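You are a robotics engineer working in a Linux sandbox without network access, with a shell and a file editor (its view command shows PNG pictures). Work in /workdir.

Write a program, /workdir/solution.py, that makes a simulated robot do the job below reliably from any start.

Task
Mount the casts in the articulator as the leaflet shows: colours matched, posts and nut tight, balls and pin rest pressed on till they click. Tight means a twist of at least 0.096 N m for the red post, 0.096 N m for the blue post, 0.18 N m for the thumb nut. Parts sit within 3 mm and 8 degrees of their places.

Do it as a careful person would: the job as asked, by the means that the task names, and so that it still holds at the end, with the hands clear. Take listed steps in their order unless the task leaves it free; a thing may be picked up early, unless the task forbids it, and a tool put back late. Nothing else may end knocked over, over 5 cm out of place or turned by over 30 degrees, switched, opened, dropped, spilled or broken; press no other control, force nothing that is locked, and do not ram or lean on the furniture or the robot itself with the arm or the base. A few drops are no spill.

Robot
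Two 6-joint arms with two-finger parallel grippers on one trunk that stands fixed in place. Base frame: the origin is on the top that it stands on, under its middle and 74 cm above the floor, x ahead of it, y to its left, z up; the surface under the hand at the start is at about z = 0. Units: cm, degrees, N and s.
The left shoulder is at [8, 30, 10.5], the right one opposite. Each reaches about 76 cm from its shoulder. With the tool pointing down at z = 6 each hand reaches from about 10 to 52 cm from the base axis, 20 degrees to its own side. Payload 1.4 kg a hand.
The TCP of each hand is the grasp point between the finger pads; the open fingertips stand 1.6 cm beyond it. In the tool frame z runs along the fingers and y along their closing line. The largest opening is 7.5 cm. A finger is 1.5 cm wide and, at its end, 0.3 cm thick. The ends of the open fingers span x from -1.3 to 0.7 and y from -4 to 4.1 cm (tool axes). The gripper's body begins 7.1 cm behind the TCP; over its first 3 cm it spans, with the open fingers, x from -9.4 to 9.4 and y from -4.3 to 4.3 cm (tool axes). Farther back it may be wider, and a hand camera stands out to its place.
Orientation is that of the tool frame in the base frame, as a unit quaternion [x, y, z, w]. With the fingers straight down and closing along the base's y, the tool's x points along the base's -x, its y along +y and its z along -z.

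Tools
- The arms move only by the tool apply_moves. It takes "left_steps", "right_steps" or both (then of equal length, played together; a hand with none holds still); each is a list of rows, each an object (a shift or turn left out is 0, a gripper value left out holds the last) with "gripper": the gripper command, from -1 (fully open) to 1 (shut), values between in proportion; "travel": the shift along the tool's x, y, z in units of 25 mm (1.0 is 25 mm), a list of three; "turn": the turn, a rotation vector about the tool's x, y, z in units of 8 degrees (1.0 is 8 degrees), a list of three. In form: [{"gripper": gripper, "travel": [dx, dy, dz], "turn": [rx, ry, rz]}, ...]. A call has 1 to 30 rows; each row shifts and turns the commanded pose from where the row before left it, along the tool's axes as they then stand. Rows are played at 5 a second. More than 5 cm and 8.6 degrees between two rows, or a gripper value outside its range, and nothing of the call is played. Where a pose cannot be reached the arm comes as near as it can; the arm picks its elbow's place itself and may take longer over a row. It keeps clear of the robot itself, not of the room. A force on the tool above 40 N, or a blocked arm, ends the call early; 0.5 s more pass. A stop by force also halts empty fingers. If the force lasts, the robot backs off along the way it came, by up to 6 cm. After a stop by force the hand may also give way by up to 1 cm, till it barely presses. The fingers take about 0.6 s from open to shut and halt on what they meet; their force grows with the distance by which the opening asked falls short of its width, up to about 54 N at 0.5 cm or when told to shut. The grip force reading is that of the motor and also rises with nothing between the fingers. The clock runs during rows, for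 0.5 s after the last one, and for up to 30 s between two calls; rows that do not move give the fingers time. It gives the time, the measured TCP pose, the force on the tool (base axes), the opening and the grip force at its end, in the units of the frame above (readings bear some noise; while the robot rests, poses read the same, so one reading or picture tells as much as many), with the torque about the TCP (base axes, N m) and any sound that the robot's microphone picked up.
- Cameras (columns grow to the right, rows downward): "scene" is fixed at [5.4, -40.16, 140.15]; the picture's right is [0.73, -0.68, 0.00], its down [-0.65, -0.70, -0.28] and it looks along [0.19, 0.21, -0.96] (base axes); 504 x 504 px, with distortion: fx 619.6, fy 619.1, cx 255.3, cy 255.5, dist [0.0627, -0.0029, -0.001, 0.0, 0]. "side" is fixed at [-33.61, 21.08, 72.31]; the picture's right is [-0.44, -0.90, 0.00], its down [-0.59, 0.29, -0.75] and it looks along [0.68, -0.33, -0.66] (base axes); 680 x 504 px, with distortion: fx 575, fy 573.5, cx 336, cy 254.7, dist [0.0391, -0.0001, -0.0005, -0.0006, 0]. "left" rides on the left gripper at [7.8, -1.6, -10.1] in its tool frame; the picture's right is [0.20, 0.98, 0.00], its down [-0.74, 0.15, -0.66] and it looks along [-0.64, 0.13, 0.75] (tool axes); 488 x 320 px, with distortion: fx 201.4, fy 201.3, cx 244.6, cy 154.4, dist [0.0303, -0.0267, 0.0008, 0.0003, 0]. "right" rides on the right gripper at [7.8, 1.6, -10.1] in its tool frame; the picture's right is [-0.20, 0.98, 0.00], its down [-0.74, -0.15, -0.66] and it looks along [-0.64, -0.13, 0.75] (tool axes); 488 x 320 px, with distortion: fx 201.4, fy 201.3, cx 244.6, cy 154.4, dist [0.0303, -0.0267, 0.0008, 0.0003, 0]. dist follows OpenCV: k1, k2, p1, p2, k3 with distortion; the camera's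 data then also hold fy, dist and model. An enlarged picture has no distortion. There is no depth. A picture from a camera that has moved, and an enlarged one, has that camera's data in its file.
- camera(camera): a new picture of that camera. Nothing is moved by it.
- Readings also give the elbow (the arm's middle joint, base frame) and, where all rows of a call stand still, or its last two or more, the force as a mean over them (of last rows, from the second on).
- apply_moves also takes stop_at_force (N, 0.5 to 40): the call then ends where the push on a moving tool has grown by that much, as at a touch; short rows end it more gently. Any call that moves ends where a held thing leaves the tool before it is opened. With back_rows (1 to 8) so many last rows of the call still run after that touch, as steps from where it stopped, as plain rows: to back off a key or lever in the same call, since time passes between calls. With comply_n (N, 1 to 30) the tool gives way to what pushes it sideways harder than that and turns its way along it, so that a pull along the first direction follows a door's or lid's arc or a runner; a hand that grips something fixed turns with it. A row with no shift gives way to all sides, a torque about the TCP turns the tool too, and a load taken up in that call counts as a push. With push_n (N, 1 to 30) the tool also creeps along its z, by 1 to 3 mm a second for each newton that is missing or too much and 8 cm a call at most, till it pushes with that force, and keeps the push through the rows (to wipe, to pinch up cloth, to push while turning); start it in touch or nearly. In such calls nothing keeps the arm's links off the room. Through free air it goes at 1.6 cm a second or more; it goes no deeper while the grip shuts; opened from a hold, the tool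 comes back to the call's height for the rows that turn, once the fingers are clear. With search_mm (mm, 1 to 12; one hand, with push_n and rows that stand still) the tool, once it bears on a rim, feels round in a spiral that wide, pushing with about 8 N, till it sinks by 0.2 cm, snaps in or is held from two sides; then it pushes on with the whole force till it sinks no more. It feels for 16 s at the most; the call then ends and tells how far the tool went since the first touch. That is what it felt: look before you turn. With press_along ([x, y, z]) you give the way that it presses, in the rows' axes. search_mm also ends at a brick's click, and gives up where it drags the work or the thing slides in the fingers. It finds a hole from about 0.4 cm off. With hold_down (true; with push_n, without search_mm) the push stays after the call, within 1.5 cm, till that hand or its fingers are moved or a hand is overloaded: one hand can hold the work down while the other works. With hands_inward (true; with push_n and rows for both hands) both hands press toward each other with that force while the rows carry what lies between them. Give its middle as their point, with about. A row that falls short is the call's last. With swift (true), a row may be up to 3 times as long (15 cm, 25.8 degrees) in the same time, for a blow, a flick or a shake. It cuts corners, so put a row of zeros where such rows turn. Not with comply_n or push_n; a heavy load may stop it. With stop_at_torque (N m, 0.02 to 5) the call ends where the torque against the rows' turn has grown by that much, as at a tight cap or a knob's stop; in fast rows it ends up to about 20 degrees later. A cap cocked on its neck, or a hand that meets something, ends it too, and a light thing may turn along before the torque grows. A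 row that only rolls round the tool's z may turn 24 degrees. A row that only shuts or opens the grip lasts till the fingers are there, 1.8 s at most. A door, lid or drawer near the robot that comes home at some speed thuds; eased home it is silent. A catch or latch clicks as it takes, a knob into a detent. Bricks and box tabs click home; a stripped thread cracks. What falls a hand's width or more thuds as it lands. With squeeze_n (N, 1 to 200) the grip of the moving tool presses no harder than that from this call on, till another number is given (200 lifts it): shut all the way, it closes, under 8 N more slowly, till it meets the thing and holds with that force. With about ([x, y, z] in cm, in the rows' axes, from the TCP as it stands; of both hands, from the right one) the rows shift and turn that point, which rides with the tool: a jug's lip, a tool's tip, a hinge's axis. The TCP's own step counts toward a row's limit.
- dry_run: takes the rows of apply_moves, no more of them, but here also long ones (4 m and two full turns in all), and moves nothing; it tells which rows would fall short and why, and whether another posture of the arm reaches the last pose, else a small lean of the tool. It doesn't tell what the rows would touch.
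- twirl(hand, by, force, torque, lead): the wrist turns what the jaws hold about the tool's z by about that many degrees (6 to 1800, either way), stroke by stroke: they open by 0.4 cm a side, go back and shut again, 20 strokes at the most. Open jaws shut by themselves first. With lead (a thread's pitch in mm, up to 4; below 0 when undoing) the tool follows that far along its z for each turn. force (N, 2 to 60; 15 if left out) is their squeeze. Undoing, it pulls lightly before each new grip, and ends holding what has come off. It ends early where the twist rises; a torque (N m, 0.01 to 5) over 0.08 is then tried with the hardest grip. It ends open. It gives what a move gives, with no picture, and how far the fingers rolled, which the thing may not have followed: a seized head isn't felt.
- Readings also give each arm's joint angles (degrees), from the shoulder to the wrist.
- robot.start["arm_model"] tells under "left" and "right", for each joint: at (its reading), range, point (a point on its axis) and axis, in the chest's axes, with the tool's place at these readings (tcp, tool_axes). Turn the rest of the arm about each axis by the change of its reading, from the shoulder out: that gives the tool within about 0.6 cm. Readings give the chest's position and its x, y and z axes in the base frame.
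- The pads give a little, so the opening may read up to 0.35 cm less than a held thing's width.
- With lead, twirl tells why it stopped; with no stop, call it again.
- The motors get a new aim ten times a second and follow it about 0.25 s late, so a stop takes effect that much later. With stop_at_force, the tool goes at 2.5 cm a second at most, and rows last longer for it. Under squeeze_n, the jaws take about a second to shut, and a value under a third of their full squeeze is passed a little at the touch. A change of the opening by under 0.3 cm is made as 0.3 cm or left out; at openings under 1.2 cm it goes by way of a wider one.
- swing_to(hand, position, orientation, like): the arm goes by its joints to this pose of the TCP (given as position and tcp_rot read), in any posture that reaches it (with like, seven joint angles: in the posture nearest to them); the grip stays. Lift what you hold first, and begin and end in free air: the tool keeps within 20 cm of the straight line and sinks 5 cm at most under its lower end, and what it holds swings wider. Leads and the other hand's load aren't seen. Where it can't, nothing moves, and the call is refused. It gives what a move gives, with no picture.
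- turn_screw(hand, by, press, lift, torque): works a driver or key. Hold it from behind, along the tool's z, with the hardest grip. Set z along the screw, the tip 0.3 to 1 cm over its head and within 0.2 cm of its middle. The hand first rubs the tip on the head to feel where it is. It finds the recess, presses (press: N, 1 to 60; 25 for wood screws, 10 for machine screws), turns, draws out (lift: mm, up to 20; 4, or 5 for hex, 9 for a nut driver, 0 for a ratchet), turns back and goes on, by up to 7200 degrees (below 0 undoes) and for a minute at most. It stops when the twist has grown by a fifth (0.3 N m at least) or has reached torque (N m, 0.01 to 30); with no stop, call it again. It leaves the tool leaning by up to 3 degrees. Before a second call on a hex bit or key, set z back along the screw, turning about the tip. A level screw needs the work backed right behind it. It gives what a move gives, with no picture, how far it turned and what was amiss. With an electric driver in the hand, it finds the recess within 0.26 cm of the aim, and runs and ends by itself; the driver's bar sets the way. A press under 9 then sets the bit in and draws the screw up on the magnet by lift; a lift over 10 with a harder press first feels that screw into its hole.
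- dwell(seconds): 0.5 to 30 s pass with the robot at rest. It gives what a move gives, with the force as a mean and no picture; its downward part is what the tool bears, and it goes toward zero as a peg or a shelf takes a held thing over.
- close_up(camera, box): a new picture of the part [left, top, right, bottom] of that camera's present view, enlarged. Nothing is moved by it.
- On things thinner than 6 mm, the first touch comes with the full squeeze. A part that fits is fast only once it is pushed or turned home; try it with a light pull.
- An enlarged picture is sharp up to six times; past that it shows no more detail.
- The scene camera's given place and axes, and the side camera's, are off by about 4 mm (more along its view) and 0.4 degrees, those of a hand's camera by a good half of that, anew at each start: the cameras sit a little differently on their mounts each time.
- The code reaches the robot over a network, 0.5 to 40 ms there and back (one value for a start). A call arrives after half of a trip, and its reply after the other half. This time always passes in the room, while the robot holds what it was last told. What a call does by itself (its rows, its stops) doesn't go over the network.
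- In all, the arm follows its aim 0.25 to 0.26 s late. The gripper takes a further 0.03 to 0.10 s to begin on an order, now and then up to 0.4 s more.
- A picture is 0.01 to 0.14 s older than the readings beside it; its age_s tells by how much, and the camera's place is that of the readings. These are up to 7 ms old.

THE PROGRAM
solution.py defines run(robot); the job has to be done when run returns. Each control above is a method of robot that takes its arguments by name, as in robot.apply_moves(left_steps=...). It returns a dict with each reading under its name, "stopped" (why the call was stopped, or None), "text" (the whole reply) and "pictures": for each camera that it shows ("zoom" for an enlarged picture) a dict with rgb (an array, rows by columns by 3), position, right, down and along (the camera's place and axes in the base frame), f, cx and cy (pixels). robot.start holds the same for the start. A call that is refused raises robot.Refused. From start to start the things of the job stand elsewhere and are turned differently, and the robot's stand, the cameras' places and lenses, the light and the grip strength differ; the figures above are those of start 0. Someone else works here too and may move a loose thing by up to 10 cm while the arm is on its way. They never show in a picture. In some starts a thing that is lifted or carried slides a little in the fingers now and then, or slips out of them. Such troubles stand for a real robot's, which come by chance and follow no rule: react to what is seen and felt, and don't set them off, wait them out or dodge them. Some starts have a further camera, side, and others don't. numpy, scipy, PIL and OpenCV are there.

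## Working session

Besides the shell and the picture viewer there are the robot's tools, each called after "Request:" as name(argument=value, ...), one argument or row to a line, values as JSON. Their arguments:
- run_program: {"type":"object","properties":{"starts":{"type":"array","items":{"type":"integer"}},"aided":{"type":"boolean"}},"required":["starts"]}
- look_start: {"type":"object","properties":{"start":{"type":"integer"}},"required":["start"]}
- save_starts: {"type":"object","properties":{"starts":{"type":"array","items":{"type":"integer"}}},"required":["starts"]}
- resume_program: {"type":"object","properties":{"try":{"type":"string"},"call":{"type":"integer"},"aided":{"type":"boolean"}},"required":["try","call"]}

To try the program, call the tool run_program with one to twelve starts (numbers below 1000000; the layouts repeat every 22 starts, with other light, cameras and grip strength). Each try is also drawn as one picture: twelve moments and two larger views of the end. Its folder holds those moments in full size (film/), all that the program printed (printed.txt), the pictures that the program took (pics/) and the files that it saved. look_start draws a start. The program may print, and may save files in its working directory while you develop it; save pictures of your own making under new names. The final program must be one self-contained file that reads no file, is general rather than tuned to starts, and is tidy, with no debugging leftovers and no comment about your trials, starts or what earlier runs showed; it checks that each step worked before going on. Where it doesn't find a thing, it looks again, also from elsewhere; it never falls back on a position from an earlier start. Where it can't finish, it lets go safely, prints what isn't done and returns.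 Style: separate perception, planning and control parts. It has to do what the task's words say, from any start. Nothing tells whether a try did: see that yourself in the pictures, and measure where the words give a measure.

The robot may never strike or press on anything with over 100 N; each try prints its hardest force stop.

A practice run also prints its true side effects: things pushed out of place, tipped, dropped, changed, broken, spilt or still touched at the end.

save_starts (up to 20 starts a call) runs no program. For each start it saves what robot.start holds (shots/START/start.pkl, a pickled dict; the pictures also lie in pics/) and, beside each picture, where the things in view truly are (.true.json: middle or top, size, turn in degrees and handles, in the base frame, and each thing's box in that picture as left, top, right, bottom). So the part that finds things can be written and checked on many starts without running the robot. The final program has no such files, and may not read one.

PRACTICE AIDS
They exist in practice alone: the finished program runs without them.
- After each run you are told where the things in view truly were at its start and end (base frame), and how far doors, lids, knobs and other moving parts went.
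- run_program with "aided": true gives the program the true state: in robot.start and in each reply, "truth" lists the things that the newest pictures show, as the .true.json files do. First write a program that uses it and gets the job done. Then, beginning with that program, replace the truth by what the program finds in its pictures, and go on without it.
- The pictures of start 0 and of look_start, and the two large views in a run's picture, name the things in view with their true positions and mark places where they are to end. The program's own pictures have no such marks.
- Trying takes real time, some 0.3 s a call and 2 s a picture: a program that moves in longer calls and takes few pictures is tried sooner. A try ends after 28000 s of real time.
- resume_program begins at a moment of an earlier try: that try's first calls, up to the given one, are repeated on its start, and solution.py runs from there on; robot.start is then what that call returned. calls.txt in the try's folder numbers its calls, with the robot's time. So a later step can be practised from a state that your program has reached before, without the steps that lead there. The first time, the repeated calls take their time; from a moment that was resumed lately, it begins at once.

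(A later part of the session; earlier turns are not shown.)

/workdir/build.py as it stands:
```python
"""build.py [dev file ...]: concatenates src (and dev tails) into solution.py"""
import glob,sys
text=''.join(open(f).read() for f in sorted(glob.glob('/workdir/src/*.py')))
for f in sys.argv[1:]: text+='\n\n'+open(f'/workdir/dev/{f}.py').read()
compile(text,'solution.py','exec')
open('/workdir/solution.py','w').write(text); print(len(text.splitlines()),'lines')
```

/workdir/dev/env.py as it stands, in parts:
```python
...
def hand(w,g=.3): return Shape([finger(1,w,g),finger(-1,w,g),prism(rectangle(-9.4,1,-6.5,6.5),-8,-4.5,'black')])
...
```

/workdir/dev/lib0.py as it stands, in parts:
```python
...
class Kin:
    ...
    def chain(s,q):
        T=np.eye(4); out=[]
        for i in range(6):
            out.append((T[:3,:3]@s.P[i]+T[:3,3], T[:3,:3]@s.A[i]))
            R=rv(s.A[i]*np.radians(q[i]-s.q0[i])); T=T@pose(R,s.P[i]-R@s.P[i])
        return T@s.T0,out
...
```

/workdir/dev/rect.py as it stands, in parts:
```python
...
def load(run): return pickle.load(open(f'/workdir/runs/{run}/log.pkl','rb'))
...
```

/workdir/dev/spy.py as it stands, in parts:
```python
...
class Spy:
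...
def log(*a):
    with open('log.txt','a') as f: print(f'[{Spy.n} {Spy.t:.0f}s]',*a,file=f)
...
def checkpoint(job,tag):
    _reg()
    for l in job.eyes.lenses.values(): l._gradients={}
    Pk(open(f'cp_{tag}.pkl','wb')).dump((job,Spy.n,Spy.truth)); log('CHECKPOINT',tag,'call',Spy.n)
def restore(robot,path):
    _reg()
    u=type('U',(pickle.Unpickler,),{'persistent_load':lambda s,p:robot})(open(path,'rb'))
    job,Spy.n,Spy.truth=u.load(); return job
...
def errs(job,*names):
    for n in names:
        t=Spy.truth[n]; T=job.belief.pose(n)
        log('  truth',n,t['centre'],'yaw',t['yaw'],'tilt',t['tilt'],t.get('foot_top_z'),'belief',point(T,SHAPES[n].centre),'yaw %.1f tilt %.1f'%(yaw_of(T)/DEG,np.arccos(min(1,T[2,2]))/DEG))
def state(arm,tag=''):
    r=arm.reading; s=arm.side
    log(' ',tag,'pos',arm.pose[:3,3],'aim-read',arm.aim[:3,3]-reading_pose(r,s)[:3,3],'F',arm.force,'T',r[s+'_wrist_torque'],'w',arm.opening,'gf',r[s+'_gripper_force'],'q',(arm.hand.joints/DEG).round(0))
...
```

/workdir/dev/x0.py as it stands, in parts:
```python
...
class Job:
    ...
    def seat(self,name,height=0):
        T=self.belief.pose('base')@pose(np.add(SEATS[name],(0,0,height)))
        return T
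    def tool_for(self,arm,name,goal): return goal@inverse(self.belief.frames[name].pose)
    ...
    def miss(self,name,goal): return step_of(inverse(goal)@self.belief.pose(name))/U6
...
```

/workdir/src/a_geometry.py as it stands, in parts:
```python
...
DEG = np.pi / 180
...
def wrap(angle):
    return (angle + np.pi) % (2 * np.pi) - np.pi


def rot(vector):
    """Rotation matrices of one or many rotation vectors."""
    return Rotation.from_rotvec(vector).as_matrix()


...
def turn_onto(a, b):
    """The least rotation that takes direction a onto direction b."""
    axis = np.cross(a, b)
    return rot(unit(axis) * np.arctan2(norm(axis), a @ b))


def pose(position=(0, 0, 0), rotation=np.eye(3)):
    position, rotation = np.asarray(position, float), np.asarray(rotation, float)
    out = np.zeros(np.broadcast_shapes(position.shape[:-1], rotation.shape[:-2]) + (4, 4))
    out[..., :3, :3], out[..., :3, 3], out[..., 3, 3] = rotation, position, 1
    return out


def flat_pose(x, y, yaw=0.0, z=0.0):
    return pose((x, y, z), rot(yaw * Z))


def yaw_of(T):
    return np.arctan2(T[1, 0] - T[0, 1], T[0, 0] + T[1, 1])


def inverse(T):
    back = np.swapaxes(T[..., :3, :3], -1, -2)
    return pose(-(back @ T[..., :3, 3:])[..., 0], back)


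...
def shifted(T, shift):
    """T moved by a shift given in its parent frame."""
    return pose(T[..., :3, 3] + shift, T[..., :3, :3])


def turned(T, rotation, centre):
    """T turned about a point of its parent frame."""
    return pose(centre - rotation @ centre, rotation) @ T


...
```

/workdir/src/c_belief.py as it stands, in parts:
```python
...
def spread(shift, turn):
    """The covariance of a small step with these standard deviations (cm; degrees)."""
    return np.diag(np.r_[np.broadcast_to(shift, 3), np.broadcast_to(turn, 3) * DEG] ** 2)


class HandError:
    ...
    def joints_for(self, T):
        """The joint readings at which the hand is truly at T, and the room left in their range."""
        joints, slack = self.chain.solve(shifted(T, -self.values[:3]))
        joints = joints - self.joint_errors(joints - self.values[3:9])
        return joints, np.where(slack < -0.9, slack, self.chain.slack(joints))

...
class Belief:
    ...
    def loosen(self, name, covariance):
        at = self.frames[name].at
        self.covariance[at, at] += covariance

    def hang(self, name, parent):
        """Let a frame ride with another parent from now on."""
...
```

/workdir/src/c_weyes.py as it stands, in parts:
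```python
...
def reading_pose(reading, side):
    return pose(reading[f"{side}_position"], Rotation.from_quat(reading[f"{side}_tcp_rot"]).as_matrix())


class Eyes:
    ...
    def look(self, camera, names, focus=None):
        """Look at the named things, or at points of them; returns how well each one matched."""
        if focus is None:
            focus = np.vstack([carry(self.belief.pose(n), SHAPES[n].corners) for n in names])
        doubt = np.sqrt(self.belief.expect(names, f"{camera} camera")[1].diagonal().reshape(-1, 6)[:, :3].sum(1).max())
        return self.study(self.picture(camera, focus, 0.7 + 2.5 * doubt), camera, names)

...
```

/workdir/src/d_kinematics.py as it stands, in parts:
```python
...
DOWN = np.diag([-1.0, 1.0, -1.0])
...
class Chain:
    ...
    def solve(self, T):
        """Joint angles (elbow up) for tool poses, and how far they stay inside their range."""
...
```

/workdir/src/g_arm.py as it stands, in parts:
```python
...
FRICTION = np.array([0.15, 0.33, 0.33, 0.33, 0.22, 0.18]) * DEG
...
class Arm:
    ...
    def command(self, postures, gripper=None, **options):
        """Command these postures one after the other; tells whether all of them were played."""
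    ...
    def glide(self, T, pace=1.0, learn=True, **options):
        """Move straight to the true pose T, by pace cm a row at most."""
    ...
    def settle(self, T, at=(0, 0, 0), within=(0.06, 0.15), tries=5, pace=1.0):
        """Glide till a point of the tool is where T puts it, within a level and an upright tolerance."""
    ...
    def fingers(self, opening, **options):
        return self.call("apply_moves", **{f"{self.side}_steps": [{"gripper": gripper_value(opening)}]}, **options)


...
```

```bash
cd /workdir
cat > dev/x2.py <<'E'
def stroke(J,arm,T,angle,lead=0,step=8*DEG,**o):
    n=int(abs(angle)/step)+1; f=np.arange(0,n+1)/n
    Ts=np.array([shifted(turned(T,rot(-angle*a*Z),J.axis),-lead*angle*a/(2*np.pi)*Z) for a in f])
    q,sl=arm.hand.joints_for(Ts); assert sl.min()>0,sl.min()
    lead_=arm.droop+np.clip(2*np.diff(q,axis=0),-FRICTION,FRICTION)
    return arm.command(q[1:]+lead_,**o)
def run(robot):
    robot=Spy(robot); J=restore(robot,'/workdir/runs/013_start16/cp_lined.pkl'); arm=J.arms['left']; name='red post'; b=J.belief
    Y_=flat_pose(0,0,yaw_of(inverse(J.belief.pose('base'))@J.belief.pose(name))); goal=lambda:J.seat(name)@Y_
    arm.glide(J.tool_for(arm,name,shifted(goal(),.3*Z)),.3,False); state(arm,'down'); J.eyes.look(arm.side,[name,'base']); log('   at',J.miss(name,goal())); errs(J,name)
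    J.belief.hang(name,'base'); R0=arm.pose[:3,:3]; R0=turn_onto(R0[:,2],-Z)@R0; H=arm.pose[2,3]-b.pose(name)[2,3]
    def see():
        b.loosen(name,spread((.02,.02,.1),(.3,.3,0))); b.loosen('base',spread((.1,.1,0),(0,0,1))); J.eyes.look(arm.side,[name,'base']); log('   at',J.miss(name,goal())); errs(J,name,'base')
    for k in range(7):
        J.axis=b.pose(name)[:3,3]; T=pose(J.axis+(H-.15)*Z,R0)
        for part in range(3):
            ok=stroke(J,arm,shifted(turned(T,rot(-60*DEG*part*Z),J.axis),-.1*part/6*Z),60*DEG,.1); state(arm,f'stroke {k} {part}')
            log('     yaw',Spy.truth[name]['yaw'])
        see()
        arm.fingers(3.2); J.axis=b.pose(name)[:3,3]; T=pose(J.axis+H*Z,R0)
        stroke(J,arm,turned(T,rot(-180*DEG*Z),J.axis),-180*DEG); see(); J.axis=b.pose(name)[:3,3]; T=pose(J.axis+H*Z,R0); arm.settle(T,within=(.1,.1),tries=2)
        arm.fingers(0,squeeze_n=10); state(arm,'closed'); checkpoint(J,f's{k}')
E
python3 build.py spy x0 x2
```

```text
1457 lines
```

Request:
resume_program(
  try="013_start16",
  call=34,
  aided=true,
)

```text
start 16: the program ran to its end; ended at 151 s after 68 calls; force stops 0; side effects: wj red post is still touched; picture: runs/015_start16/film.png
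truly, at the start (base frame, cm): articulator base middle [19.6, -3.1, 1.4], turned 102.0 degrees; cross beam middle [31.6, 15.5, 0.5], turned -85.0 degrees; green mounting plate middle [21.0, -18.6, 0.8], turned 132.0 degrees; lower cast middle [20.6, -29.6, 1.9], turned -117.0 degrees; wax bite middle [29.7, -41.5, 0.5], turned 132.0 degrees; upper cast middle [40.8, -10.6, 2.2], turned -45.0 degrees; orange mounting plate middle [41.9, -21.2, 1.5], turned 17.0 degrees; upper arm middle [44.2, 20.0, 0.8], turned -110.0 degrees; incisal pin middle [23.9, 11.1, 7.0], turned -99.0 degrees; red post middle [25.6, 21.3, 5.2], turned -99.0 degrees; red hinge ball middle [33.8, -31.8, 0.9], turned 81.0 degrees; blue post middle [24.8, 16.1, 5.2], turned -99.0 degrees; blue hinge ball middle [39.2, 6.5, 0.9], turned -116.0 degrees; pin rest middle [36.3, 42.5, 0.6], turned -133.0 degrees; thumb nut middle [40.2, -44.1, 0.8], turned -70.0 degrees; parts board middle [24.8, 16.1, 2.1], turned -99.0 degrees
truly, at the end (base frame, cm): articulator base middle [19.6, -3.2, 1.4], turned 102.0 degrees; cross beam middle [31.6, 15.5, 0.5], turned -85.0 degrees; green mounting plate middle [21.0, -18.6, 0.8], turned 132.0 degrees; lower cast middle [20.6, -29.6, 1.9], turned -117.0 degrees; wax bite middle [29.7, -41.5, 0.5], turned 132.0 degrees; upper cast middle [40.8, -10.6, 2.2], turned -45.0 degrees; orange mounting plate middle [41.9, -21.2, 1.5], turned 17.0 degrees; upper arm middle [44.2, 20.0, 0.8], turned -110.0 degrees; incisal pin middle [23.9, 11.1, 7.0], turned -99.0 degrees; red post middle [14.4, -9.9, 6.0], turned 138.0 degrees; red hinge ball middle [33.8, -31.8, 0.9], turned 81.0 degrees; blue post middle [24.8, 16.1, 5.2], turned -99.0 degrees; blue hinge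 ball middle [39.2, 6.5, 0.9], turned -116.0 degrees; pin rest middle [36.3, 42.5, 0.6], turned -133.0 degrees; thumb nut middle [40.2, -44.1, 0.8], turned -70.0 degrees; parts board middle [24.8, 16.1, 2.1], turned -99.0 degrees
```

```bash
cd /workdir && grep -v "look left\|CHECKP" runs/015_start16/log.txt | cut -c1-200 | sed 's/belief.*//'
```

```text
[35 38s]   down pos [14.38 -9.93  7.97] aim-read [-0.08 -0.06 -0.34] F [ 1.8 -3.8  4.3] T [0.24, 0.03, -0.01] w 1.71 gf 24.0 q [70. 28. 78. 74. 88. 97.]
[36 38s]    at [-0.01  0.    0.49  0.14 -0.17  0.1 ]
[36 38s]   truth red post [14.4, -9.9, 6.3] yaw -48.0 tilt 0 [1.9, 10.7] 
[37 40s]   stroke 0 0 pos [14.5  -9.81  7.94] aim-read [-0.11 -0.15 -0.01] F [-3.7 10.7 -3.9] T [-0.22, -0.1, 0.09] w 1.71 gf 23.5 q [72. 40. 61. 81. 88. 40.]
[37 40s]      yaw -108.0
[38 42s]   stroke 0 1 pos [14.5  -9.95  8.01] aim-read [-0.07 -0.03  0.05] F [ 2.4 -5.7  2.7] T [0.09, 0.05, 0.09] w 1.71 gf 23.5 q [ 78.  42.  56.  83.  88. -15.]
[38 42s]      yaw -168.0
[39 44s]   stroke 0 2 pos [ 14.49 -10.01   8.07] aim-read [-0.05  0.08 -0.02] F [ 1.3 -4.   1.6] T [0.01, 0.0, 0.08] w 1.71 gf 23.7 q [ 82.  34.  70.  77.  88. -71.]
[39 44s]      yaw 133.0
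[40 44s]    at [ 0.    0.02  0.39 -0.01  0.08  0.11]
[40 44s]   truth red post [14.4, -9.9, 6.3] yaw 133.0 tilt 0 [1.9, 10.7] 
[40 44s]   truth base [19.6, -3.2, 1.4] yaw 102.0 tilt 0 [0.0, 2.7] 
[43 51s]    at [0.   0.02 0.38 0.04 0.05 0.1 ]
[43 51s]   truth red post [14.4, -9.9, 6.3] yaw 133.0 tilt 0 [1.9, 10.7] 
[43 51s]   truth base [19.6, -3.2, 1.4] yaw 102.0 tilt 0 [0.0, 2.7] 
[46 54s]   closed pos [ 14.34 -10.02   7.91] aim-read [-0.13 -0.02  0.01] F [ 0.44 -0.49  0.47] T [0.05, 0.06, -0.04] w 1.77 gf 8.1 q [71. 29. 78. 75. 88. 97.]
[47 56s]   stroke 1 0 pos [14.32 -9.76  7.82] aim-read [-0.06 -0.27 -0.14] F [-2.   5.7 -0.3] T [-0.02, -0.06, 0.05] w 1.77 gf 7.8 q [73. 39. 61. 81. 88. 40.]
[47 56s]      yaw 73.0
[48 58s]   stroke 1 1 pos [14.44 -9.82  7.9 ] aim-read [-0.19 -0.26 -0.09] F [ 1.3 -3.9  1.8] T [0.03, 0.05, 0.06] w 1.77 gf 7.9 q [ 78.  42.  56.  83.  89. -15.]
[48 58s]      yaw 14.0
[49 60s]   stroke 1 2 pos [14.56 -9.94  7.95] aim-read [-0.32 -0.1  -0.15] F [ 1.6 -4.2  2. ] T [0.1, -0.04, 0.09] w 1.77 gf 7.2 q [ 82.  34.  70.  77.  89. -70.]
[49 60s]      yaw -45.0
[50 60s]    at [ 0.    0.02  0.33 -0.11  0.2   0.09]
[50 60s]   truth red post [14.4, -9.9, 6.2] yaw -45.0 tilt 0 [1.8, 10.6] 
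[50 60s]   truth base [19.6, -3.2, 1.4] yaw 102.0 tilt 0 [0.0, 2.7] 
[53 67s]    at [-0.01  0.01  0.3   0.    0.04  0.08]
[53 67s]   truth red post [14.4, -9.9, 6.2] yaw -45.0 tilt 0 [1.8, 10.6] 
[53 67s]   truth base [19.6, -3.2, 1.4] yaw 102.0 tilt 0 [0.0, 2.7] 
[55 70s]   closed pos [14.44 -9.98  7.82] aim-read [ 0.02 -0.02  0.16] F [-0.64  1.67 -0.28] T [-0.03, 0.02, 0.03] w 1.74 gf 10.4 q [70. 29. 78. 74. 88. 97.]
[56 72s]   stroke 2 0 pos [14.35 -9.85  7.74] aim-read [-0.09 -0.19 -0.1 ] F [-1.6  5.6 -0.8] T [-0.1, -0.02, 0.09] w 1.74 gf 10.9 q [73. 40. 61. 81. 88. 40.]
[56 72s]      yaw -105.0
[57 74s]   stroke 2 1 pos [14.49 -9.86  7.77] aim-read [-0.22 -0.22 -0.01] F [ 0.4  0.9 -0.6] T [-0.01, -0.02, 0.05] w 1.74 gf 10.8 q [ 78.  42.  56.  83.  88. -15.]
[57 74s]      yaw -165.0
[58 76s]   stroke 2 2 pos [14.56 -9.98  7.89] aim-read [-0.3  -0.06 -0.13] F [ 0.9 -5.1  3.4] T [0.1, 0.02, 0.06] w 1.74 gf 10.7 q [ 82.  33.  71.  77.  89. -70.]
[58 76s]      yaw 135.0
[59 76s]    at [-0.    0.01  0.28 -0.07  0.15  0.08]
[59 76s]   truth red post [14.4, -9.9, 6.2] yaw 135.0 tilt 0 [1.8, 10.6] 
[59 76s]   truth base [19.6, -3.2, 1.4] yaw 102.0 tilt 0 [0.0, 2.7] 
[62 83s]    at [-0.01  0.    0.26 -0.05 -0.04  0.07]
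[62 83s]   truth red post [14.4, -9.9, 6.2] yaw 135.0 tilt 0 [1.8, 10.6] 
[62 83s]   truth base [19.6, -3.2, 1.4] yaw 102.0 tilt 0 [0.0, 2.7] 
[65 86s]   closed pos [14.46 -9.94  7.57] aim-read [ 0.13 -0.11  0.04] F [-0.65  0.74  0.1 ] T [-0.02, 0.01, 0.02] w 1.74 gf 10.3 q [70. 29. 79. 74. 89. 98.]
[66 89s]   stroke 3 0 pos [14.47 -9.84  7.53] aim-read [-0.12 -0.2   0.04] F [-3.6 10.8 -0.4] T [-0.18, 0.12, 0.06] w 1.74 gf 10.5 q [73. 40. 61. 81. 89. 39.]
[66 89s]      yaw 75.0
[67 91s]   stroke 3 1 pos [14.52 -9.94  7.6 ] aim-read [-0.15 -0.14  0.09] F [ 2.4 -5.2  2. ] T [0.07, 0.04, 0.09] w 1.74 gf 10.7 q [ 78.  42.  57.  82.  88. -15.]
[67 91s]      yaw 15.0
[68 93s]   stroke 3 2 pos [ 14.52 -10.01   7.69] aim-read [-0.2  -0.05 -0.01] F [ 0.5 -4.8 -0.1] T [-0.04, -0.12, 0.09] w 1.74 gf 10.5 q [ 82.  34.  70.  77.  89. -71.]
[68 93s]      yaw -44.0
[69 93s]    at [ 0.    0.    0.21 -0.13  0.17  0.07]
[69 93s]   truth red post [14.4, -9.9, 6.1] yaw -44.0 tilt 0 [1.7, 10.5] 
[69 93s]   truth base [19.6, -3.2, 1.4] yaw 102.0 tilt 0 [0.0, 2.7] 
[72 100s]    at [-0.    0.    0.18 -0.08  0.14  0.06]
[72 100s]   truth red post [14.4, -9.9, 6.1] yaw -44.0 tilt 0 [1.7, 10.5] 
[72 100s]   truth base [19.6, -3.2, 1.4] yaw 102.0 tilt 0 [0.0, 2.7] 
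[74 104s]   closed pos [14.43 -9.96  7.61] aim-read [ 0.1  -0.09  0.11] F [-0.52  0.56 -0.1 ] T [-0.04, 0.02, 0.01] w 1.74 gf 10.3 q [70. 29. 79. 74. 89. 97.]
[75 106s]   stroke 4 0 pos [14.45 -9.86  7.49] aim-read [-0.12 -0.18 -0.04] F [-1.2  4.7 -0.2] T [0.06, -0.02, 0.08] w 1.74 gf 10.9 q [73. 39. 62. 80. 88. 40.]
[75 106s]      yaw -104.0
[76 108s]   stroke 4 1 pos [14.54 -9.84  7.5 ] aim-read [-0.19 -0.25  0.08] F [-3.1 10.1 -0.4] T [-0.08, -0.08, 0.08] w 1.74 gf 10.7 q [ 78.  42.  57.  82.  88. -15.]
[76 108s]      yaw -164.0
[77 110s]   stroke 4 2 pos [14.55 -9.97  7.64] aim-read [-0.25 -0.11 -0.07] F [ 2.  -5.7  1.6] T [0.15, 0.0, 0.09] w 1.74 gf 11.3 q [ 82.  34.  71.  76.  89. -71.]
[77 110s]      yaw 136.0
[78 110s]    at [-0.    0.    0.18 -0.1   0.12  0.06]
[78 110s]   truth red post [14.4, -9.9, 6.1] yaw 136.0 tilt 0 [1.7, 10.5] 
[78 110s]   truth base [19.6, -3.2, 1.4] yaw 102.0 tilt 0 [0.0, 2.7] 
[81 116s]    at [-0.01 -0.    0.17 -0.17  0.08  0.05]
[81 116s]   truth red post [14.4, -9.9, 6.1] yaw 136.0 tilt 0 [1.7, 10.5] 
[81 116s]   truth base [19.6, -3.2, 1.4] yaw 102.0 tilt 0 [0.0, 2.7] 
[84 120s]   closed pos [ 14.29 -10.02   7.67] aim-read [ 0.02 -0.04  0.08] F [-0.22  0.52 -0.36] T [0.09, 0.01, 0.02] w 1.77 gf 6.6 q [70. 28. 79. 73. 88. 98.]
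[85 122s]   stroke 5 0 pos [14.42 -9.74  7.52] aim-read [-0.09 -0.3  -0.14] F [-3.8 11.2 -0.1] T [-0.05, -0.04, 0.09] w 1.77 gf 6.0 q [73. 39. 62. 81. 88. 40.]
[85 122s]      yaw 77.0
[86 124s]   stroke 5 1 pos [14.53 -9.69  7.59] aim-read [-0.18 -0.41 -0.09] F [ 1.9 -7.2  3.1] T [0.09, 0.13, 0.08] w 1.77 gf 6.5 q [ 78.  42.  57.  82.  89. -15.]
[86 124s]      yaw 17.0
[87 126s]   stroke 5 2 pos [14.73 -9.9   7.66] aim-read [-0.4  -0.18 -0.16] F [ 2.  -5.   1.9] T [0.04, 0.05, 0.07] w 1.77 gf 6.3 q [ 82.  34.  71.  76.  89. -70.]
[87 126s]      yaw -43.0
[88 126s]    at [-0.   -0.01  0.14 -0.23  0.19  0.05]
[88 126s]   truth red post [14.4, -9.9, 6.0] yaw -43.0 tilt 0 [1.6, 10.4] 
[88 126s]   truth base [19.6, -3.2, 1.4] yaw 102.0 tilt 0 [0.0, 2.7] 
[91 133s]    at [-0.01 -0.    0.1  -0.09  0.11  0.05]
[91 133s]   truth red post [14.4, -9.9, 6.0] yaw -43.0 tilt 0 [1.6, 10.4] 
[91 133s]   truth base [19.6, -3.2, 1.4] yaw 102.0 tilt 0 [0.0, 2.7] 
[93 135s]   closed pos [ 14.46 -10.     7.6 ] aim-read [ 0.21 -0.17  0.17] F [-1.16  1.71 -0.59] T [0.1, 0.05, 0.02] w 1.71 gf 13.0 q [70. 29. 78. 74. 89. 97.]
[94 138s]   stroke 6 0 pos [14.52 -9.79  7.48] aim-read [-0.05 -0.21 -0.15] F [-3.9 10.9 -0.2] T [-0.17, -0.12, 0.07] w 1.71 gf 13.3 q [72. 39. 62. 80. 88. 40.]
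[94 138s]      yaw -102.0
[95 140s]   stroke 6 1 pos [14.5  -9.81  7.55] aim-read [-0.05 -0.26 -0.09] F [-0.1  7.9  0.5] T [-0.11, 0.01, 0.09] w 1.71 gf 13.7 q [ 78.  42.  57.  82.  88. -14.]
[95 140s]      yaw -161.0
[96 142s]   stroke 6 2 pos [14.59 -9.96  7.64] aim-read [-0.17 -0.09 -0.19] F [ 1.3  5.5 -0.1] T [-0.15, 0.02, 0.1] w 1.71 gf 13.4 q [ 82.  34.  71.  76.  89. -70.]
[96 142s]      yaw 139.0
[97 142s]    at [-0.01 -0.    0.08 -0.11  0.15  0.05]
[97 142s]   truth red post [14.4, -9.9, 6.0] yaw 138.0 tilt 0 [1.6, 10.4] 
[97 142s]   truth base [19.6, -3.2, 1.4] yaw 102.0 tilt 0 [0.0, 2.7] 
[100 148s]    at [-0.01 -0.    0.04 -0.05  0.12  0.04]
[100 148s]   truth red post [14.4, -9.9, 6.0] yaw 138.0 tilt 0 [1.6, 10.4] 
[100 148s]   truth base [19.6, -3.2, 1.4] yaw 102.0 tilt 0 [0.0, 2.7] 
[102 151s]   closed pos [ 14.44 -10.01   7.52] aim-read [ 0.21 -0.17  0.09] F [ 0.2  -1.28  0.37] T [0.06, 0.0, -0.05] w 1.74 gf 12.6 q [70. 29. 79. 74. 88. 97.]
```

```bash
cd /workdir && head -3 runs/015_start16/calls.txt; tail -2 runs/015_start16/calls.txt; python3 - <<'E'
s=open('/workdir/dev/x2.py').read()
i=s.index('def run')
open('/workdir/dev/x0.py','a').write(s[:i])
open('/workdir/dev/x2.py','w').write('''
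def run(robot):
    robot=Spy(robot); J=restore(robot,'/workdir/runs/015_start16/cp_s6.pkl'); arm=J.arms['left']; name='red post'; b=J.belief
    R0=arm.pose[:3,:3]; R0=turn_onto(R0[:,2],-Z)@R0; H=arm.pose[2,3]-b.pose(name)[2,3]
    goal=lambda:J.seat(name)
    def see():
        b.loosen(name,spread((.02,.02,.1),(.3,.3,0))); b.loosen('base',spread((.1,.1,0),(0,0,1))); J.eyes.look(arm.side,[name,'base']); log('   at',J.miss(name,goal()))
    for k,sq in enumerate((10,10,20,30,54)):
        J.axis=b.pose(name)[:3,3]; T=pose(J.axis+(H-.05)*Z,R0)
        for part in range(12):
            ok=stroke(J,arm,turned(T,rot(-15*DEG*part*Z),J.axis),15*DEG,0,4*DEG); r=arm.reading
            lag=(arm.chain.solve(arm.aim)[0]-arm.hand.joints)/DEG
            log(f'{k} sq{sq} {part} yaw',Spy.truth[name]['yaw'],'base',Spy.truth['base']['yaw'],Spy.truth['base']['centre'][:2],'Tz',r['left_wrist_torque'][2],'gf',r['left_gripper_force'],'lag',lag,'rollerr %.2f'%(wrap(yaw_of(arm.aim@pose(rotation=DOWN))-yaw_of(reading_pose(r,'left')@pose(rotation=DOWN)))/DEG))
        see()
        arm.fingers(3.2); J.axis=b.pose(name)[:3,3]; T=pose(J.axis+H*Z,R0)
        stroke(J,arm,turned(T,rot(-180*DEG*Z),J.axis),-180*DEG); see(); J.axis=b.pose(name)[:3,3]; T=pose(J.axis+H*Z,R0); arm.settle(T,within=(.1,.1),tries=2)
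        checkpoint(J,f's{k}')
        if k<4: arm.fingers(0,squeeze_n=(10,10,20,30,54)[k+1]); state(arm,'closed')
''')
E
python3 build.py spy x0 x2
```

```text
1 0.8 s swing_to
2 3.3 s apply_moves
3 4.0 s swing_to
101 149.2 s apply_moves
102 151.0 s apply_moves
1459 lines
```

Request:
resume_program(
  try="015_start16",
  call=102,
  aided=true,
)

```text
start 16: the program ran to its end; ended at 278 s after 93 calls; force stops 0; side effects: none; picture: runs/016_start16/film.png
truly, at the start (base frame, cm): articulator base middle [19.6, -3.1, 1.4], turned 102.0 degrees; cross beam middle [31.6, 15.5, 0.5], turned -85.0 degrees; green mounting plate middle [21.0, -18.6, 0.8], turned 132.0 degrees; lower cast middle [20.6, -29.6, 1.9], turned -117.0 degrees; wax bite middle [29.7, -41.5, 0.5], turned 132.0 degrees; upper cast middle [40.8, -10.6, 2.2], turned -45.0 degrees; orange mounting plate middle [41.9, -21.2, 1.5], turned 17.0 degrees; upper arm middle [44.2, 20.0, 0.8], turned -110.0 degrees; incisal pin middle [23.9, 11.1, 7.0], turned -99.0 degrees; red post middle [25.6, 21.3, 5.2], turned -99.0 degrees; red hinge ball middle [33.8, -31.8, 0.9], turned 81.0 degrees; blue post middle [24.8, 16.1, 5.2], turned -99.0 degrees; blue hinge ball middle [39.2, 6.5, 0.9], turned -116.0 degrees; pin rest middle [36.3, 42.5, 0.6], turned -133.0 degrees; thumb nut middle [40.2, -44.1, 0.8], turned -70.0 degrees; parts board middle [24.8, 16.1, 2.1], turned -99.0 degrees
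truly, at the end (base frame, cm): articulator base middle [19.6, -3.2, 1.4], turned 102.0 degrees; cross beam middle [31.6, 15.5, 0.5], turned -85.0 degrees; green mounting plate middle [21.0, -18.6, 0.8], turned 132.0 degrees; lower cast middle [20.6, -29.6, 1.9], turned -117.0 degrees; wax bite middle [29.7, -41.5, 0.5], turned 132.0 degrees; upper cast middle [40.8, -10.6, 2.2], turned -45.0 degrees; orange mounting plate middle [41.9, -21.2, 1.5], turned 17.0 degrees; upper arm middle [44.2, 20.0, 0.8], turned -110.0 degrees; incisal pin middle [23.9, 11.1, 7.0], turned -99.0 degrees; red post middle [14.4, -9.9, 5.9], turned -49.0 degrees; red hinge ball middle [33.8, -31.8, 0.9], turned 81.0 degrees; blue post middle [24.8, 16.1, 5.2], turned -99.0 degrees; blue hinge ball middle [39.2, 6.5, 0.9], turned -116.0 degrees; pin rest middle [36.3, 42.5, 0.6], turned -133.0 degrees; thumb nut middle [40.2, -44.1, 0.8], turned -70.0 degrees; parts board middle [24.8, 16.1, 2.1], turned -99.0 degrees
```

```bash
cd /workdir && grep -v "look left\|CHECKP" runs/016_start16/log.txt | cut -c1-160 | sed 's/belief.*//'
```

```text
[103 152s] 0 sq10 0 yaw 124.0 base 102.0 [19.6, -3.2] Tz 0.06 gf 11.9 lag [-0.02  0.56 -0.66  0.37 -0.15 -1.08] rollerr -1.05
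[104 154s] 0 sq10 1 yaw 109.0 base 102.0 [19.6, -3.2] Tz 0.09 gf 12.4 lag [ 0.06  0.72 -0.96  0.46 -0.14 -0.69] rollerr -0.74
[105 155s] 0 sq10 2 yaw 94.0 base 102.0 [19.6, -3.2] Tz 0.06 gf 13.7 lag [ 0.12  0.61 -0.83  0.36 -0.11 -0.65] rollerr -0.77
[106 157s] 0 sq10 3 yaw 80.0 base 102.0 [19.6, -3.2] Tz 0.04 gf 12.7 lag [ 0.16  0.35 -0.45 -0.08 -0.09 -0.92] rollerr -1.08
[107 158s] 0 sq10 4 yaw 65.0 base 102.0 [19.6, -3.2] Tz 0.06 gf 13.0 lag [ 0.08  0.3  -0.47 -0.28 -0.36 -0.6 ] rollerr -0.69
[108 159s] 0 sq10 5 yaw 50.0 base 102.0 [19.6, -3.2] Tz 0.09 gf 12.8 lag [ 0.14  0.73 -0.98  0.36 -0.32 -0.68] rollerr -0.81
[109 161s] 0 sq10 6 yaw 35.0 base 102.0 [19.6, -3.2] Tz 0.04 gf 13.5 lag [ 0.29  0.3  -0.62 -0.07 -0.16 -0.7 ] rollerr -0.99
[110 162s] 0 sq10 7 yaw 20.0 base 102.0 [19.6, -3.2] Tz 0.09 gf 12.6 lag [ 0.23  0.22 -0.5   0.01 -0.28 -0.58] rollerr -0.82
[111 163s] 0 sq10 8 yaw 5.0 base 102.0 [19.6, -3.2] Tz 0.09 gf 12.8 lag [ 0.24  0.07 -0.27 -0.23 -0.42 -0.75] rollerr -0.99
[112 165s] 0 sq10 9 yaw -10.0 base 102.0 [19.6, -3.2] Tz 0.02 gf 12.2 lag [ 0.2  -0.34  0.37 -0.56 -0.56 -1.03] rollerr -1.23
[113 166s] 0 sq10 10 yaw -24.0 base 102.0 [19.6, -3.2] Tz 0.07 gf 12.5 lag [ 0.24 -0.37  0.54 -0.63 -0.54 -0.96] rollerr -1.20
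[114 167s] 0 sq10 11 yaw -31.0 base 102.0 [19.6, -3.2] Tz 0.14 gf 12.6 lag [ 0.17 -0.17  0.23 -0.14 -0.64 -1.09] rollerr -1.26
[115 167s]    at [   0.01    0.      0.01    0.16    0.19 -149.96]
[118 174s]    at [   0.      0.01   -0.03    0.04    0.06 -149.97]
[121 178s]   closed pos [ 14.27 -10.08   7.54] aim-read [ 0.28 -0.26 -0.15] F [ 0.14 -0.39  0.54] T [0.05, 0.05, 0.01] w 1.74 gf 10.8 q [70. 29. 79. 74. 88. 98.
[122 179s] 1 sq10 0 yaw -32.0 base 102.0 [19.6, -3.2] Tz 0.09 gf 10.5 lag [-0.01  1.06 -1.21  0.74  0.03 -1.44] rollerr -1.42
[123 180s] 1 sq10 1 yaw -32.0 base 102.0 [19.6, -3.2] Tz 0.14 gf 9.8 lag [ 0.07  0.91 -0.95  0.46  0.03 -1.38] rollerr -1.45
[124 182s] 1 sq10 2 yaw -32.0 base 102.0 [19.6, -3.2] Tz 0.07 gf 10.3 lag [ 0.14  0.89 -1.04  0.49  0.08 -1.23] rollerr -1.36
[125 183s] 1 sq10 3 yaw -32.0 base 102.0 [19.6, -3.2] Tz 0.04 gf 10.2 lag [ 0.17  0.82 -0.98  0.41  0.14 -1.04] rollerr -1.22
[126 184s] 1 sq10 4 yaw -32.0 base 102.0 [19.6, -3.2] Tz 0.11 gf 10.5 lag [ 0.13  0.69 -0.76  0.1  -0.02 -1.21] rollerr -1.35
[127 186s] 1 sq10 5 yaw -32.0 base 102.0 [19.6, -3.2] Tz 0.1 gf 10.6 lag [ 0.14  0.82 -1.04  0.31 -0.27 -1.44] rollerr -1.57
[128 187s] 1 sq10 6 yaw -32.0 base 102.0 [19.6, -3.2] Tz 0.13 gf 9.7 lag [ 0.11  0.48 -0.71 -0.01 -0.26 -1.13] rollerr -1.24
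[129 188s] 1 sq10 7 yaw -32.0 base 102.0 [19.6, -3.2] Tz 0.12 gf 10.6 lag [ 0.19  0.27 -0.41 -0.17 -0.25 -1.28] rollerr -1.47
[130 190s] 1 sq10 8 yaw -32.0 base 102.0 [19.6, -3.2] Tz 0.08 gf 10.5 lag [ 0.09  0.16 -0.13  0.02 -0.39 -1.25] rollerr -1.34
[131 191s] 1 sq10 9 yaw -32.0 base 102.0 [19.6, -3.2] Tz 0.09 gf 10.2 lag [ 0.19  0.09 -0.02 -0.17 -0.24 -1.2 ] rollerr -1.38
[132 192s] 1 sq10 10 yaw -32.0 base 102.0 [19.6, -3.2] Tz 0.04 gf 10.2 lag [ 0.14  0.18 -0.17  0.11 -0.34 -1.31] rollerr -1.45
[133 194s] 1 sq10 11 yaw -32.0 base 102.0 [19.6, -3.2] Tz 0.15 gf 10.8 lag [ 0.07  0.15 -0.21  0.04 -0.56 -1.11] rollerr -1.17
[134 194s]    at [   0.      0.01    0.      0.13   -0.02 -149.97]
[137 200s]    at [  -0.      0.01    0.01   -0.03    0.09 -149.97]
[140 203s]   closed pos [14.67 -9.91  7.52] aim-read [ 0.2  -0.03 -0.12] F [-0.27 -0.13  0.26] T [0.13, -0.06, 0.06] w 1.71 gf 18.7 q [70. 29. 79. 74. 89. 97.]
[141 205s] 2 sq20 0 yaw -38.0 base 102.0 [19.6, -3.2] Tz 0.18 gf 17.6 lag [-0.09  0.9  -1.23  0.61 -0.08 -1.61] rollerr -1.51
[142 206s] 2 sq20 1 yaw -38.0 base 102.0 [19.6, -3.2] Tz 0.16 gf 18.3 lag [-0.02  1.02 -1.42  0.81 -0.26 -1.69] rollerr -1.66
[143 207s] 2 sq20 2 yaw -38.0 base 102.0 [19.6, -3.2] Tz 0.11 gf 18.1 lag [ 0.05  1.03 -1.49  0.82 -0.21 -1.89] rollerr -1.93
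[144 209s] 2 sq20 3 yaw -38.0 base 102.0 [19.6, -3.2] Tz 0.14 gf 18.1 lag [ 0.04  0.78 -1.06  0.57 -0.15 -1.75] rollerr -1.79
[145 210s] 2 sq20 4 yaw -38.0 base 102.0 [19.6, -3.2] Tz 0.13 gf 18.3 lag [ 0.1   1.23 -1.78  1.19  0.13 -1.71] rollerr -1.80
[146 211s] 2 sq20 5 yaw -39.0 base 102.0 [19.6, -3.2] Tz 0.18 gf 17.7 lag [ 0.05  1.17 -1.61  1.09 -0.06 -1.84] rollerr -1.88
[147 213s] 2 sq20 6 yaw -39.0 base 102.0 [19.6, -3.2] Tz 0.06 gf 18.1 lag [ 0.    0.57 -0.9   0.54  0.08 -1.55] rollerr -1.56
[148 214s] 2 sq20 7 yaw -39.0 base 102.0 [19.6, -3.2] Tz 0.1 gf 18.1 lag [-0.01  0.17 -0.3   0.07  0.1  -1.64] rollerr -1.63
[149 215s] 2 sq20 8 yaw -39.0 base 102.0 [19.6, -3.2] Tz 0.14 gf 17.4 lag [ 0.    0.45 -0.63  0.53  0.19 -1.65] rollerr -1.65
[150 217s] 2 sq20 9 yaw -40.0 base 102.0 [19.6, -3.2] Tz 0.15 gf 17.4 lag [ 0.06  0.12 -0.09  0.07  0.26 -1.83] rollerr -1.89
[151 218s] 2 sq20 10 yaw -40.0 base 102.0 [19.6, -3.2] Tz 0.16 gf 17.8 lag [-0.01 -0.07  0.25 -0.3   0.03 -1.71] rollerr -1.70
[152 219s] 2 sq20 11 yaw -40.0 base 102.0 [19.6, -3.2] Tz 0.13 gf 18.2 lag [-0.07  0.27 -0.28  0.18 -0.16 -1.82] rollerr -1.75
[153 219s]    at [  -0.      0.01    0.02    0.07    0.11 -149.97]
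[156 226s]    at [  -0.      0.01    0.01    0.15    0.18 -149.98]
[158 228s]   closed pos [14.52 -9.95  7.41] aim-read [ 0.31 -0.2   0.3 ] F [-0.03  0.01  0.11] T [-0.02, 0.05, -0.01] w 1.71 gf 29.3 q [70. 29. 79. 73. 89. 97.]
[159 230s] 3 sq30 0 yaw -43.0 base 102.0 [19.6, -3.2] Tz 0.27 gf 29.8 lag [ 0.06  0.98 -1.5   0.91 -0.32 -2.05] rollerr -2.10
[160 231s] 3 sq30 1 yaw -49.0 base 102.0 [19.6, -3.2] Tz 0.26 gf 29.5 lag [ 0.05  0.98 -1.48  0.95 -0.27 -1.74] rollerr -1.78
[161 232s] 3 sq30 2 yaw -49.0 base 102.0 [19.6, -3.2] Tz 0.2 gf 29.4 lag [ 0.1   1.18 -1.94  1.24 -0.17 -1.96] rollerr -2.05
[162 234s] 3 sq30 3 yaw -49.0 base 102.0 [19.6, -3.2] Tz 0.21 gf 29.3 lag [-0.05  1.22 -2.01  1.22 -0.35 -1.75] rollerr -1.68
[163 235s] 3 sq30 4 yaw -49.0 base 102.0 [19.6, -3.2] Tz 0.16 gf 30.0 lag [ 0.15  1.31 -2.15  1.4   0.05 -2.07] rollerr -2.21
[164 236s] 3 sq30 5 yaw -49.0 base 102.0 [19.6, -3.2] Tz 0.17 gf 29.5 lag [ 0.14  1.42 -2.31  1.45 -0.   -2.01] rollerr -2.14
[165 238s] 3 sq30 6 yaw -49.0 base 102.0 [19.6, -3.2] Tz 0.21 gf 29.7 lag [ 0.1   0.4  -0.81  0.37 -0.06 -1.55] rollerr -1.65
[166 239s] 3 sq30 7 yaw -49.0 base 102.0 [19.6, -3.2] Tz 0.16 gf 29.5 lag [ 0.18  0.64 -1.3   0.73  0.09 -1.78] rollerr -1.96
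[167 240s] 3 sq30 8 yaw -49.0 base 102.0 [19.6, -3.2] Tz 0.21 gf 30.0 lag [ 0.15  0.03 -0.22  0.1   0.08 -1.76] rollerr -1.91
[168 242s] 3 sq30 9 yaw -49.0 base 102.0 [19.6, -3.2] Tz 0.21 gf 29.5 lag [ 0.06  0.06 -0.17  0.06 -0.13 -1.83] rollerr -1.90
[169 243s] 3 sq30 10 yaw -49.0 base 102.0 [19.6, -3.2] Tz 0.2 gf 29.7 lag [-0.03  0.19 -0.31  0.24 -0.34 -1.96] rollerr -1.92
[170 244s] 3 sq30 11 yaw -49.0 base 102.0 [19.6, -3.2] Tz 0.14 gf 29.7 lag [ 0.16  0.27 -0.5   0.49  0.08 -1.82] rollerr -1.98
[171 244s]    at [   0.      0.01    0.01    0.21    0.17 -149.98]
[174 251s]    at [   0.      0.01    0.01    0.1     0.17 -149.98]
[177 253s]   closed pos [ 14.29 -10.03   7.42] aim-read [ 0.05 -0.17  0.08] F [-1.    3.48  0.  ] T [-0.25, -0.08, 0.05] w 1.71 gf 50.4 q [71. 29. 79. 74. 88. 9
[178 255s] 4 sq54 0 yaw -49.0 base 102.0 [19.6, -3.2] Tz 0.18 gf 51.0 lag [-0.1   1.24 -2.08  0.89 -0.25 -2.28] rollerr -2.18
[179 256s] 4 sq54 1 yaw -49.0 base 102.0 [19.6, -3.2] Tz 0.24 gf 50.5 lag [ 0.12  1.11 -1.99  0.73 -0.2  -2.09] rollerr -2.21
[180 257s] 4 sq54 2 yaw -49.0 base 102.0 [19.6, -3.2] Tz 0.24 gf 50.9 lag [ 0.15  1.2  -2.14  0.97 -0.2  -2.1 ] rollerr -2.24
[181 259s] 4 sq54 3 yaw -49.0 base 102.0 [19.6, -3.2] Tz 0.26 gf 51.3 lag [ 0.26  1.41 -2.61  1.28  0.07 -2.08] rollerr -2.35
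[182 260s] 4 sq54 4 yaw -49.0 base 102.0 [19.6, -3.2] Tz 0.28 gf 50.7 lag [ 0.19  1.44 -2.49  1.32 -0.05 -2.22] rollerr -2.40
[183 261s] 4 sq54 5 yaw -49.0 base 102.0 [19.6, -3.2] Tz 0.18 gf 50.8 lag [ 0.21  1.43 -2.56  1.35 -0.03 -2.11] rollerr -2.32
[184 263s] 4 sq54 6 yaw -49.0 base 102.0 [19.6, -3.2] Tz 0.23 gf 50.9 lag [ 0.24  1.12 -2.1   0.91 -0.06 -2.22] rollerr -2.46
[185 264s] 4 sq54 7 yaw -49.0 base 102.0 [19.6, -3.2] Tz 0.25 gf 50.8 lag [ 0.26  0.58 -1.49  0.64  0.03 -2.1 ] rollerr -2.36
[186 265s] 4 sq54 8 yaw -49.0 base 102.0 [19.6, -3.2] Tz 0.21 gf 51.2 lag [ 0.27  0.68 -1.55  0.75  0.11 -2.29] rollerr -2.56
[187 267s] 4 sq54 9 yaw -49.0 base 102.0 [19.6, -3.2] Tz 0.23 gf 51.2 lag [ 0.24  0.98 -1.82  1.19  0.13 -2.05] rollerr -2.29
[188 268s] 4 sq54 10 yaw -49.0 base 102.0 [19.6, -3.2] Tz 0.26 gf 50.8 lag [ 0.22  0.77 -1.38  0.9   0.14 -2.03] rollerr -2.25
[189 270s] 4 sq54 11 yaw -49.0 base 102.0 [19.6, -3.2] Tz 0.22 gf 51.4 lag [ 0.12  0.63 -1.12  0.68  0.05 -2.19] rollerr -2.31
[190 270s]    at [   0.      0.01    0.02    0.07    0.08 -149.99]
[193 276s]    at [  -0.      0.01    0.      0.09    0.09 -149.99]
```

```bash
cd /workdir
cat > dev/env.py <<'E'
import sys,glob
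src=''.join(open(f).read() for f in sorted(glob.glob('/workdir/src/*.py')))+open('/workdir/dev/spy.py').read()
exec(compile(src,'sol','exec'))
sys.path.insert(0,'/workdir/dev')
from rect import tile,out
E
cat dev/rect.py dev/plot.py; python3 - <<'E'
import json,glob
t=json.load(open(sorted(glob.glob('/workdir/shots/16/pics/*scene.true.json'))[0]))
for x in t['things']: print({k:v for k,v in x.items() if k not in('box',)})
E
ls runs/*/pics | head -50
```

```text
from lib0 import *
def load(run): return pickle.load(open(f'/workdir/runs/{run}/log.pkl','rb'))
def rect(p,T,xr,yr,ppc=60,grid=1,plane='xy',off=0):
    xs=np.arange(xr[0],xr[1],1/ppc); ys=np.arange(yr[1],yr[0],-1/ppc)
    X,Y=np.meshgrid(xs,ys); Z=np.full_like(X,off)
    L={'xy':(X,Y,Z),'xz':(X,Z,Y),'yz':(Z,X,Y)}[plane]
    P=np.stack(L,-1)@T[:3,:3].T+T[:3,3]
    uv=proj(p,P).astype(np.float32)
    im=cv2.remap(np.ascontiguousarray(p['rgb'][:,:,::-1]),uv[...,0]-.5,uv[...,1]-.5,cv2.INTER_CUBIC)
    for x in np.arange(np.ceil(xr[0]/grid)*grid,xr[1],grid):
        for y in np.arange(np.ceil(yr[0]/grid)*grid,yr[1],grid):
            u=int(round((x-xr[0])*ppc)); v=int(round((yr[1]-y)*ppc))
            cv2.circle(im,(u,v),1 if (abs(x)+abs(y))>1e-6 else 3,(0,255,255),-1)
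    return im
def tile(ims,n):
    h=max(i.shape[0] for i in ims); w=max(i.shape[1] for i in ims)
    ims=[cv2.copyMakeBorder(i,0,h-i.shape[0],0,w-i.shape[1],0) for i in ims]
    while len(ims)%n: ims.append(np.zeros_like(ims[0]))
    return np.vstack([np.hstack(ims[i:i+n]) for i in range(0,len(ims),n)])
def out(im,name='m1'): cv2.imwrite(f'/workdir/pics/{name}.png',im)
def truthT(e,name=None):
    t=[t for t in e['truth'] if t['name']==(name or e['tag'])][0]
    return pose(rz(t['yaw']),t['centre'][:2]+[0])
import numpy as np,cv2
def panel(series,w=400,h=260,title='',lines=False):
    im=np.full((h,w,3),255,np.uint8); xs=np.concatenate([np.ravel(s[0]) for s in series]); ys=np.concatenate([np.ravel(s[1]) for s in series])
    x0,x1,y0,y1=xs.min(),xs.max()+1e-9,ys.min(),ys.max()+1e-9
    f=lambda x,y:(int(10+(x-x0)/(x1-x0)*(w-20)),int(h-10-(y-y0)/(y1-y0)*(h-35)))
    if y0<0<y1: cv2.line(im,f(x0,0),f(x1,0),(200,200,200))
    if x0<0<x1: cv2.line(im,f(0,y0),f(0,y1),(200,200,200))
    for s,c in zip(series,[(255,0,0),(0,0,255),(0,150,0),(0,150,200),(150,0,150),(0,0,0)]):
        P=[f(x,y) for x,y in zip(*s[:2])]
        for p in P: cv2.circle(im,p,2,c,-1)
        if lines:
            for a,b in zip(P,P[1:]): cv2.line(im,a,b,c)
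    cv2.putText(im,f'{title} x[{x0:.2f},{x1:.2f}] y[{y0:.2f},{y1:.2f}]',(4,14),0,.45,(0,0,0),1,cv2.LINE_AA); cv2.rectangle(im,(0,0),(w-1,h-1),(0,0,0))
    return im
{'name': 'articulator base', 'centre': [19.6, -3.1, 1.4], 'size': [14.8, 16.3, 2.7], 'yaw': 102.0, 'tilt': 0, 'foot_top_z': [0.0, 2.7]}
{'name': 'cross beam', 'centre': [31.6, 15.5, 0.5], 'size': [13.6, 2.2, 1.0], 'yaw': -85.0, 'tilt': 0, 'foot_top_z': [0.0, 1.0]}
{'name': 'green mounting plate', 'centre': [21.0, -18.6, 0.8], 'size': [5.6, 5.6, 1.6], 'yaw': 132.0, 'tilt': 0, 'foot_top_z': [0.0, 1.6]}
{'name': 'lower cast', 'centre': [20.6, -29.6, 1.9], 'size': [6.7, 5.7, 3.7], 'yaw': -117.0, 'tilt': 0, 'foot_top_z': [0.0, 3.7]}
{'name': 'wax bite', 'centre': [29.7, -41.5, 0.5], 'size': [6.7, 5.3, 1.0], 'yaw': 132.0, 'tilt': 0, 'foot_top_z': [0.0, 1.1]}
{'name': 'upper cast', 'centre': [40.8, -10.6, 2.2], 'size': [6.7, 5.7, 4.3], 'yaw': -45.0, 'tilt': 0, 'foot_top_z': [0.0, 4.3]}
{'name': 'orange mounting plate', 'centre': [41.9, -21.2, 1.5], 'size': [5.6, 5.6, 3.0], 'yaw': 17.0, 'tilt': 0, 'foot_top_z': [0.0, 3.0]}
{'name': 'upper arm', 'centre': [44.2, 20.0, 0.8], 'size': [13.6, 15.0, 1.6], 'yaw': -110.0, 'tilt': 0, 'foot_top_z': [0.0, 1.6]}
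{'name': 'incisal pin', 'centre': [23.9, 11.1, 7.0], 'size': [1.4, 1.4, 11.6], 'yaw': -99.0, 'tilt': 2, 'foot_top_z': [1.2, 12.8]}
{'name': 'red post', 'centre': [25.6, 21.3, 5.2], 'size': [1.8, 1.8, 8.8], 'yaw': -99.0, 'tilt': 0, 'foot_top_z': [0.8, 9.6]}
{'name': 'red hinge ball', 'centre': [33.8, -31.8, 0.9], 'size': [1.8, 1.8, 2.6], 'yaw': 81.0, 'tilt': 90, 'foot_top_z': [0.0, 1.8]}
{'name': 'blue post', 'centre': [24.8, 16.1, 5.2], 'size': [1.8, 1.8, 8.8], 'yaw': -99.0, 'tilt': 0, 'foot_top_z': [0.8, 9.6]}
{'name': 'blue hinge ball', 'centre': [39.2, 6.5, 0.9], 'size': [1.8, 1.8, 2.6], 'yaw': -116.0, 'tilt': 90, 'foot_top_z': [0.0, 1.8]}
{'name': 'pin rest', 'centre': [36.3, 42.5, 0.6], 'size': [3.0, 3.0, 1.2], 'yaw': -133.0, 'tilt': 0, 'foot_top_z': [0.0, 1.2]}
{'name': 'thumb nut', 'centre': [40.2, -44.1, 0.8], 'size': [2.8, 2.8, 1.6], 'yaw': -70.0, 'tilt': 0, 'foot_top_z': [0.0, 1.6]}
{'name': 'parts board', 'centre': [24.8, 16.1, 2.1], 'size': [15.0, 4.8, 4.2], 'yaw': -99.0, 'tilt': 0, 'foot_top_z': [0.0, 4.2]}
runs/003_start0/pics:
000_left.json
000_left.png
000_right.json
000_right.png
000_scene.json
000_scene.png
000_side.json
000_side.png
001_zoom.json
001_zoom.png
002_zoom.json
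002_zoom.png
003_zoom.json
003_zoom.png
004_zoom.json
004_zoom.png
005_zoom.json
005_zoom.png
006_zoom.json
006_zoom.png
007_zoom.json
007_zoom.png
008_zoom.json
008_zoom.png
009_zoom.json
009_zoom.png
010_zoom.json
010_zoom.png
011_zoom.json
011_zoom.png
012_zoom.json
012_zoom.png
013_zoom.json
013_zoom.png
014_zoom.json
014_zoom.png
015_zoom.json
015_zoom.png

runs/004_start1/pics:
000_left.json
000_left.png
000_right.json
000_right.png
000_scene.json
000_scene.png
000_side.json
000_side.png
004_left.json
```

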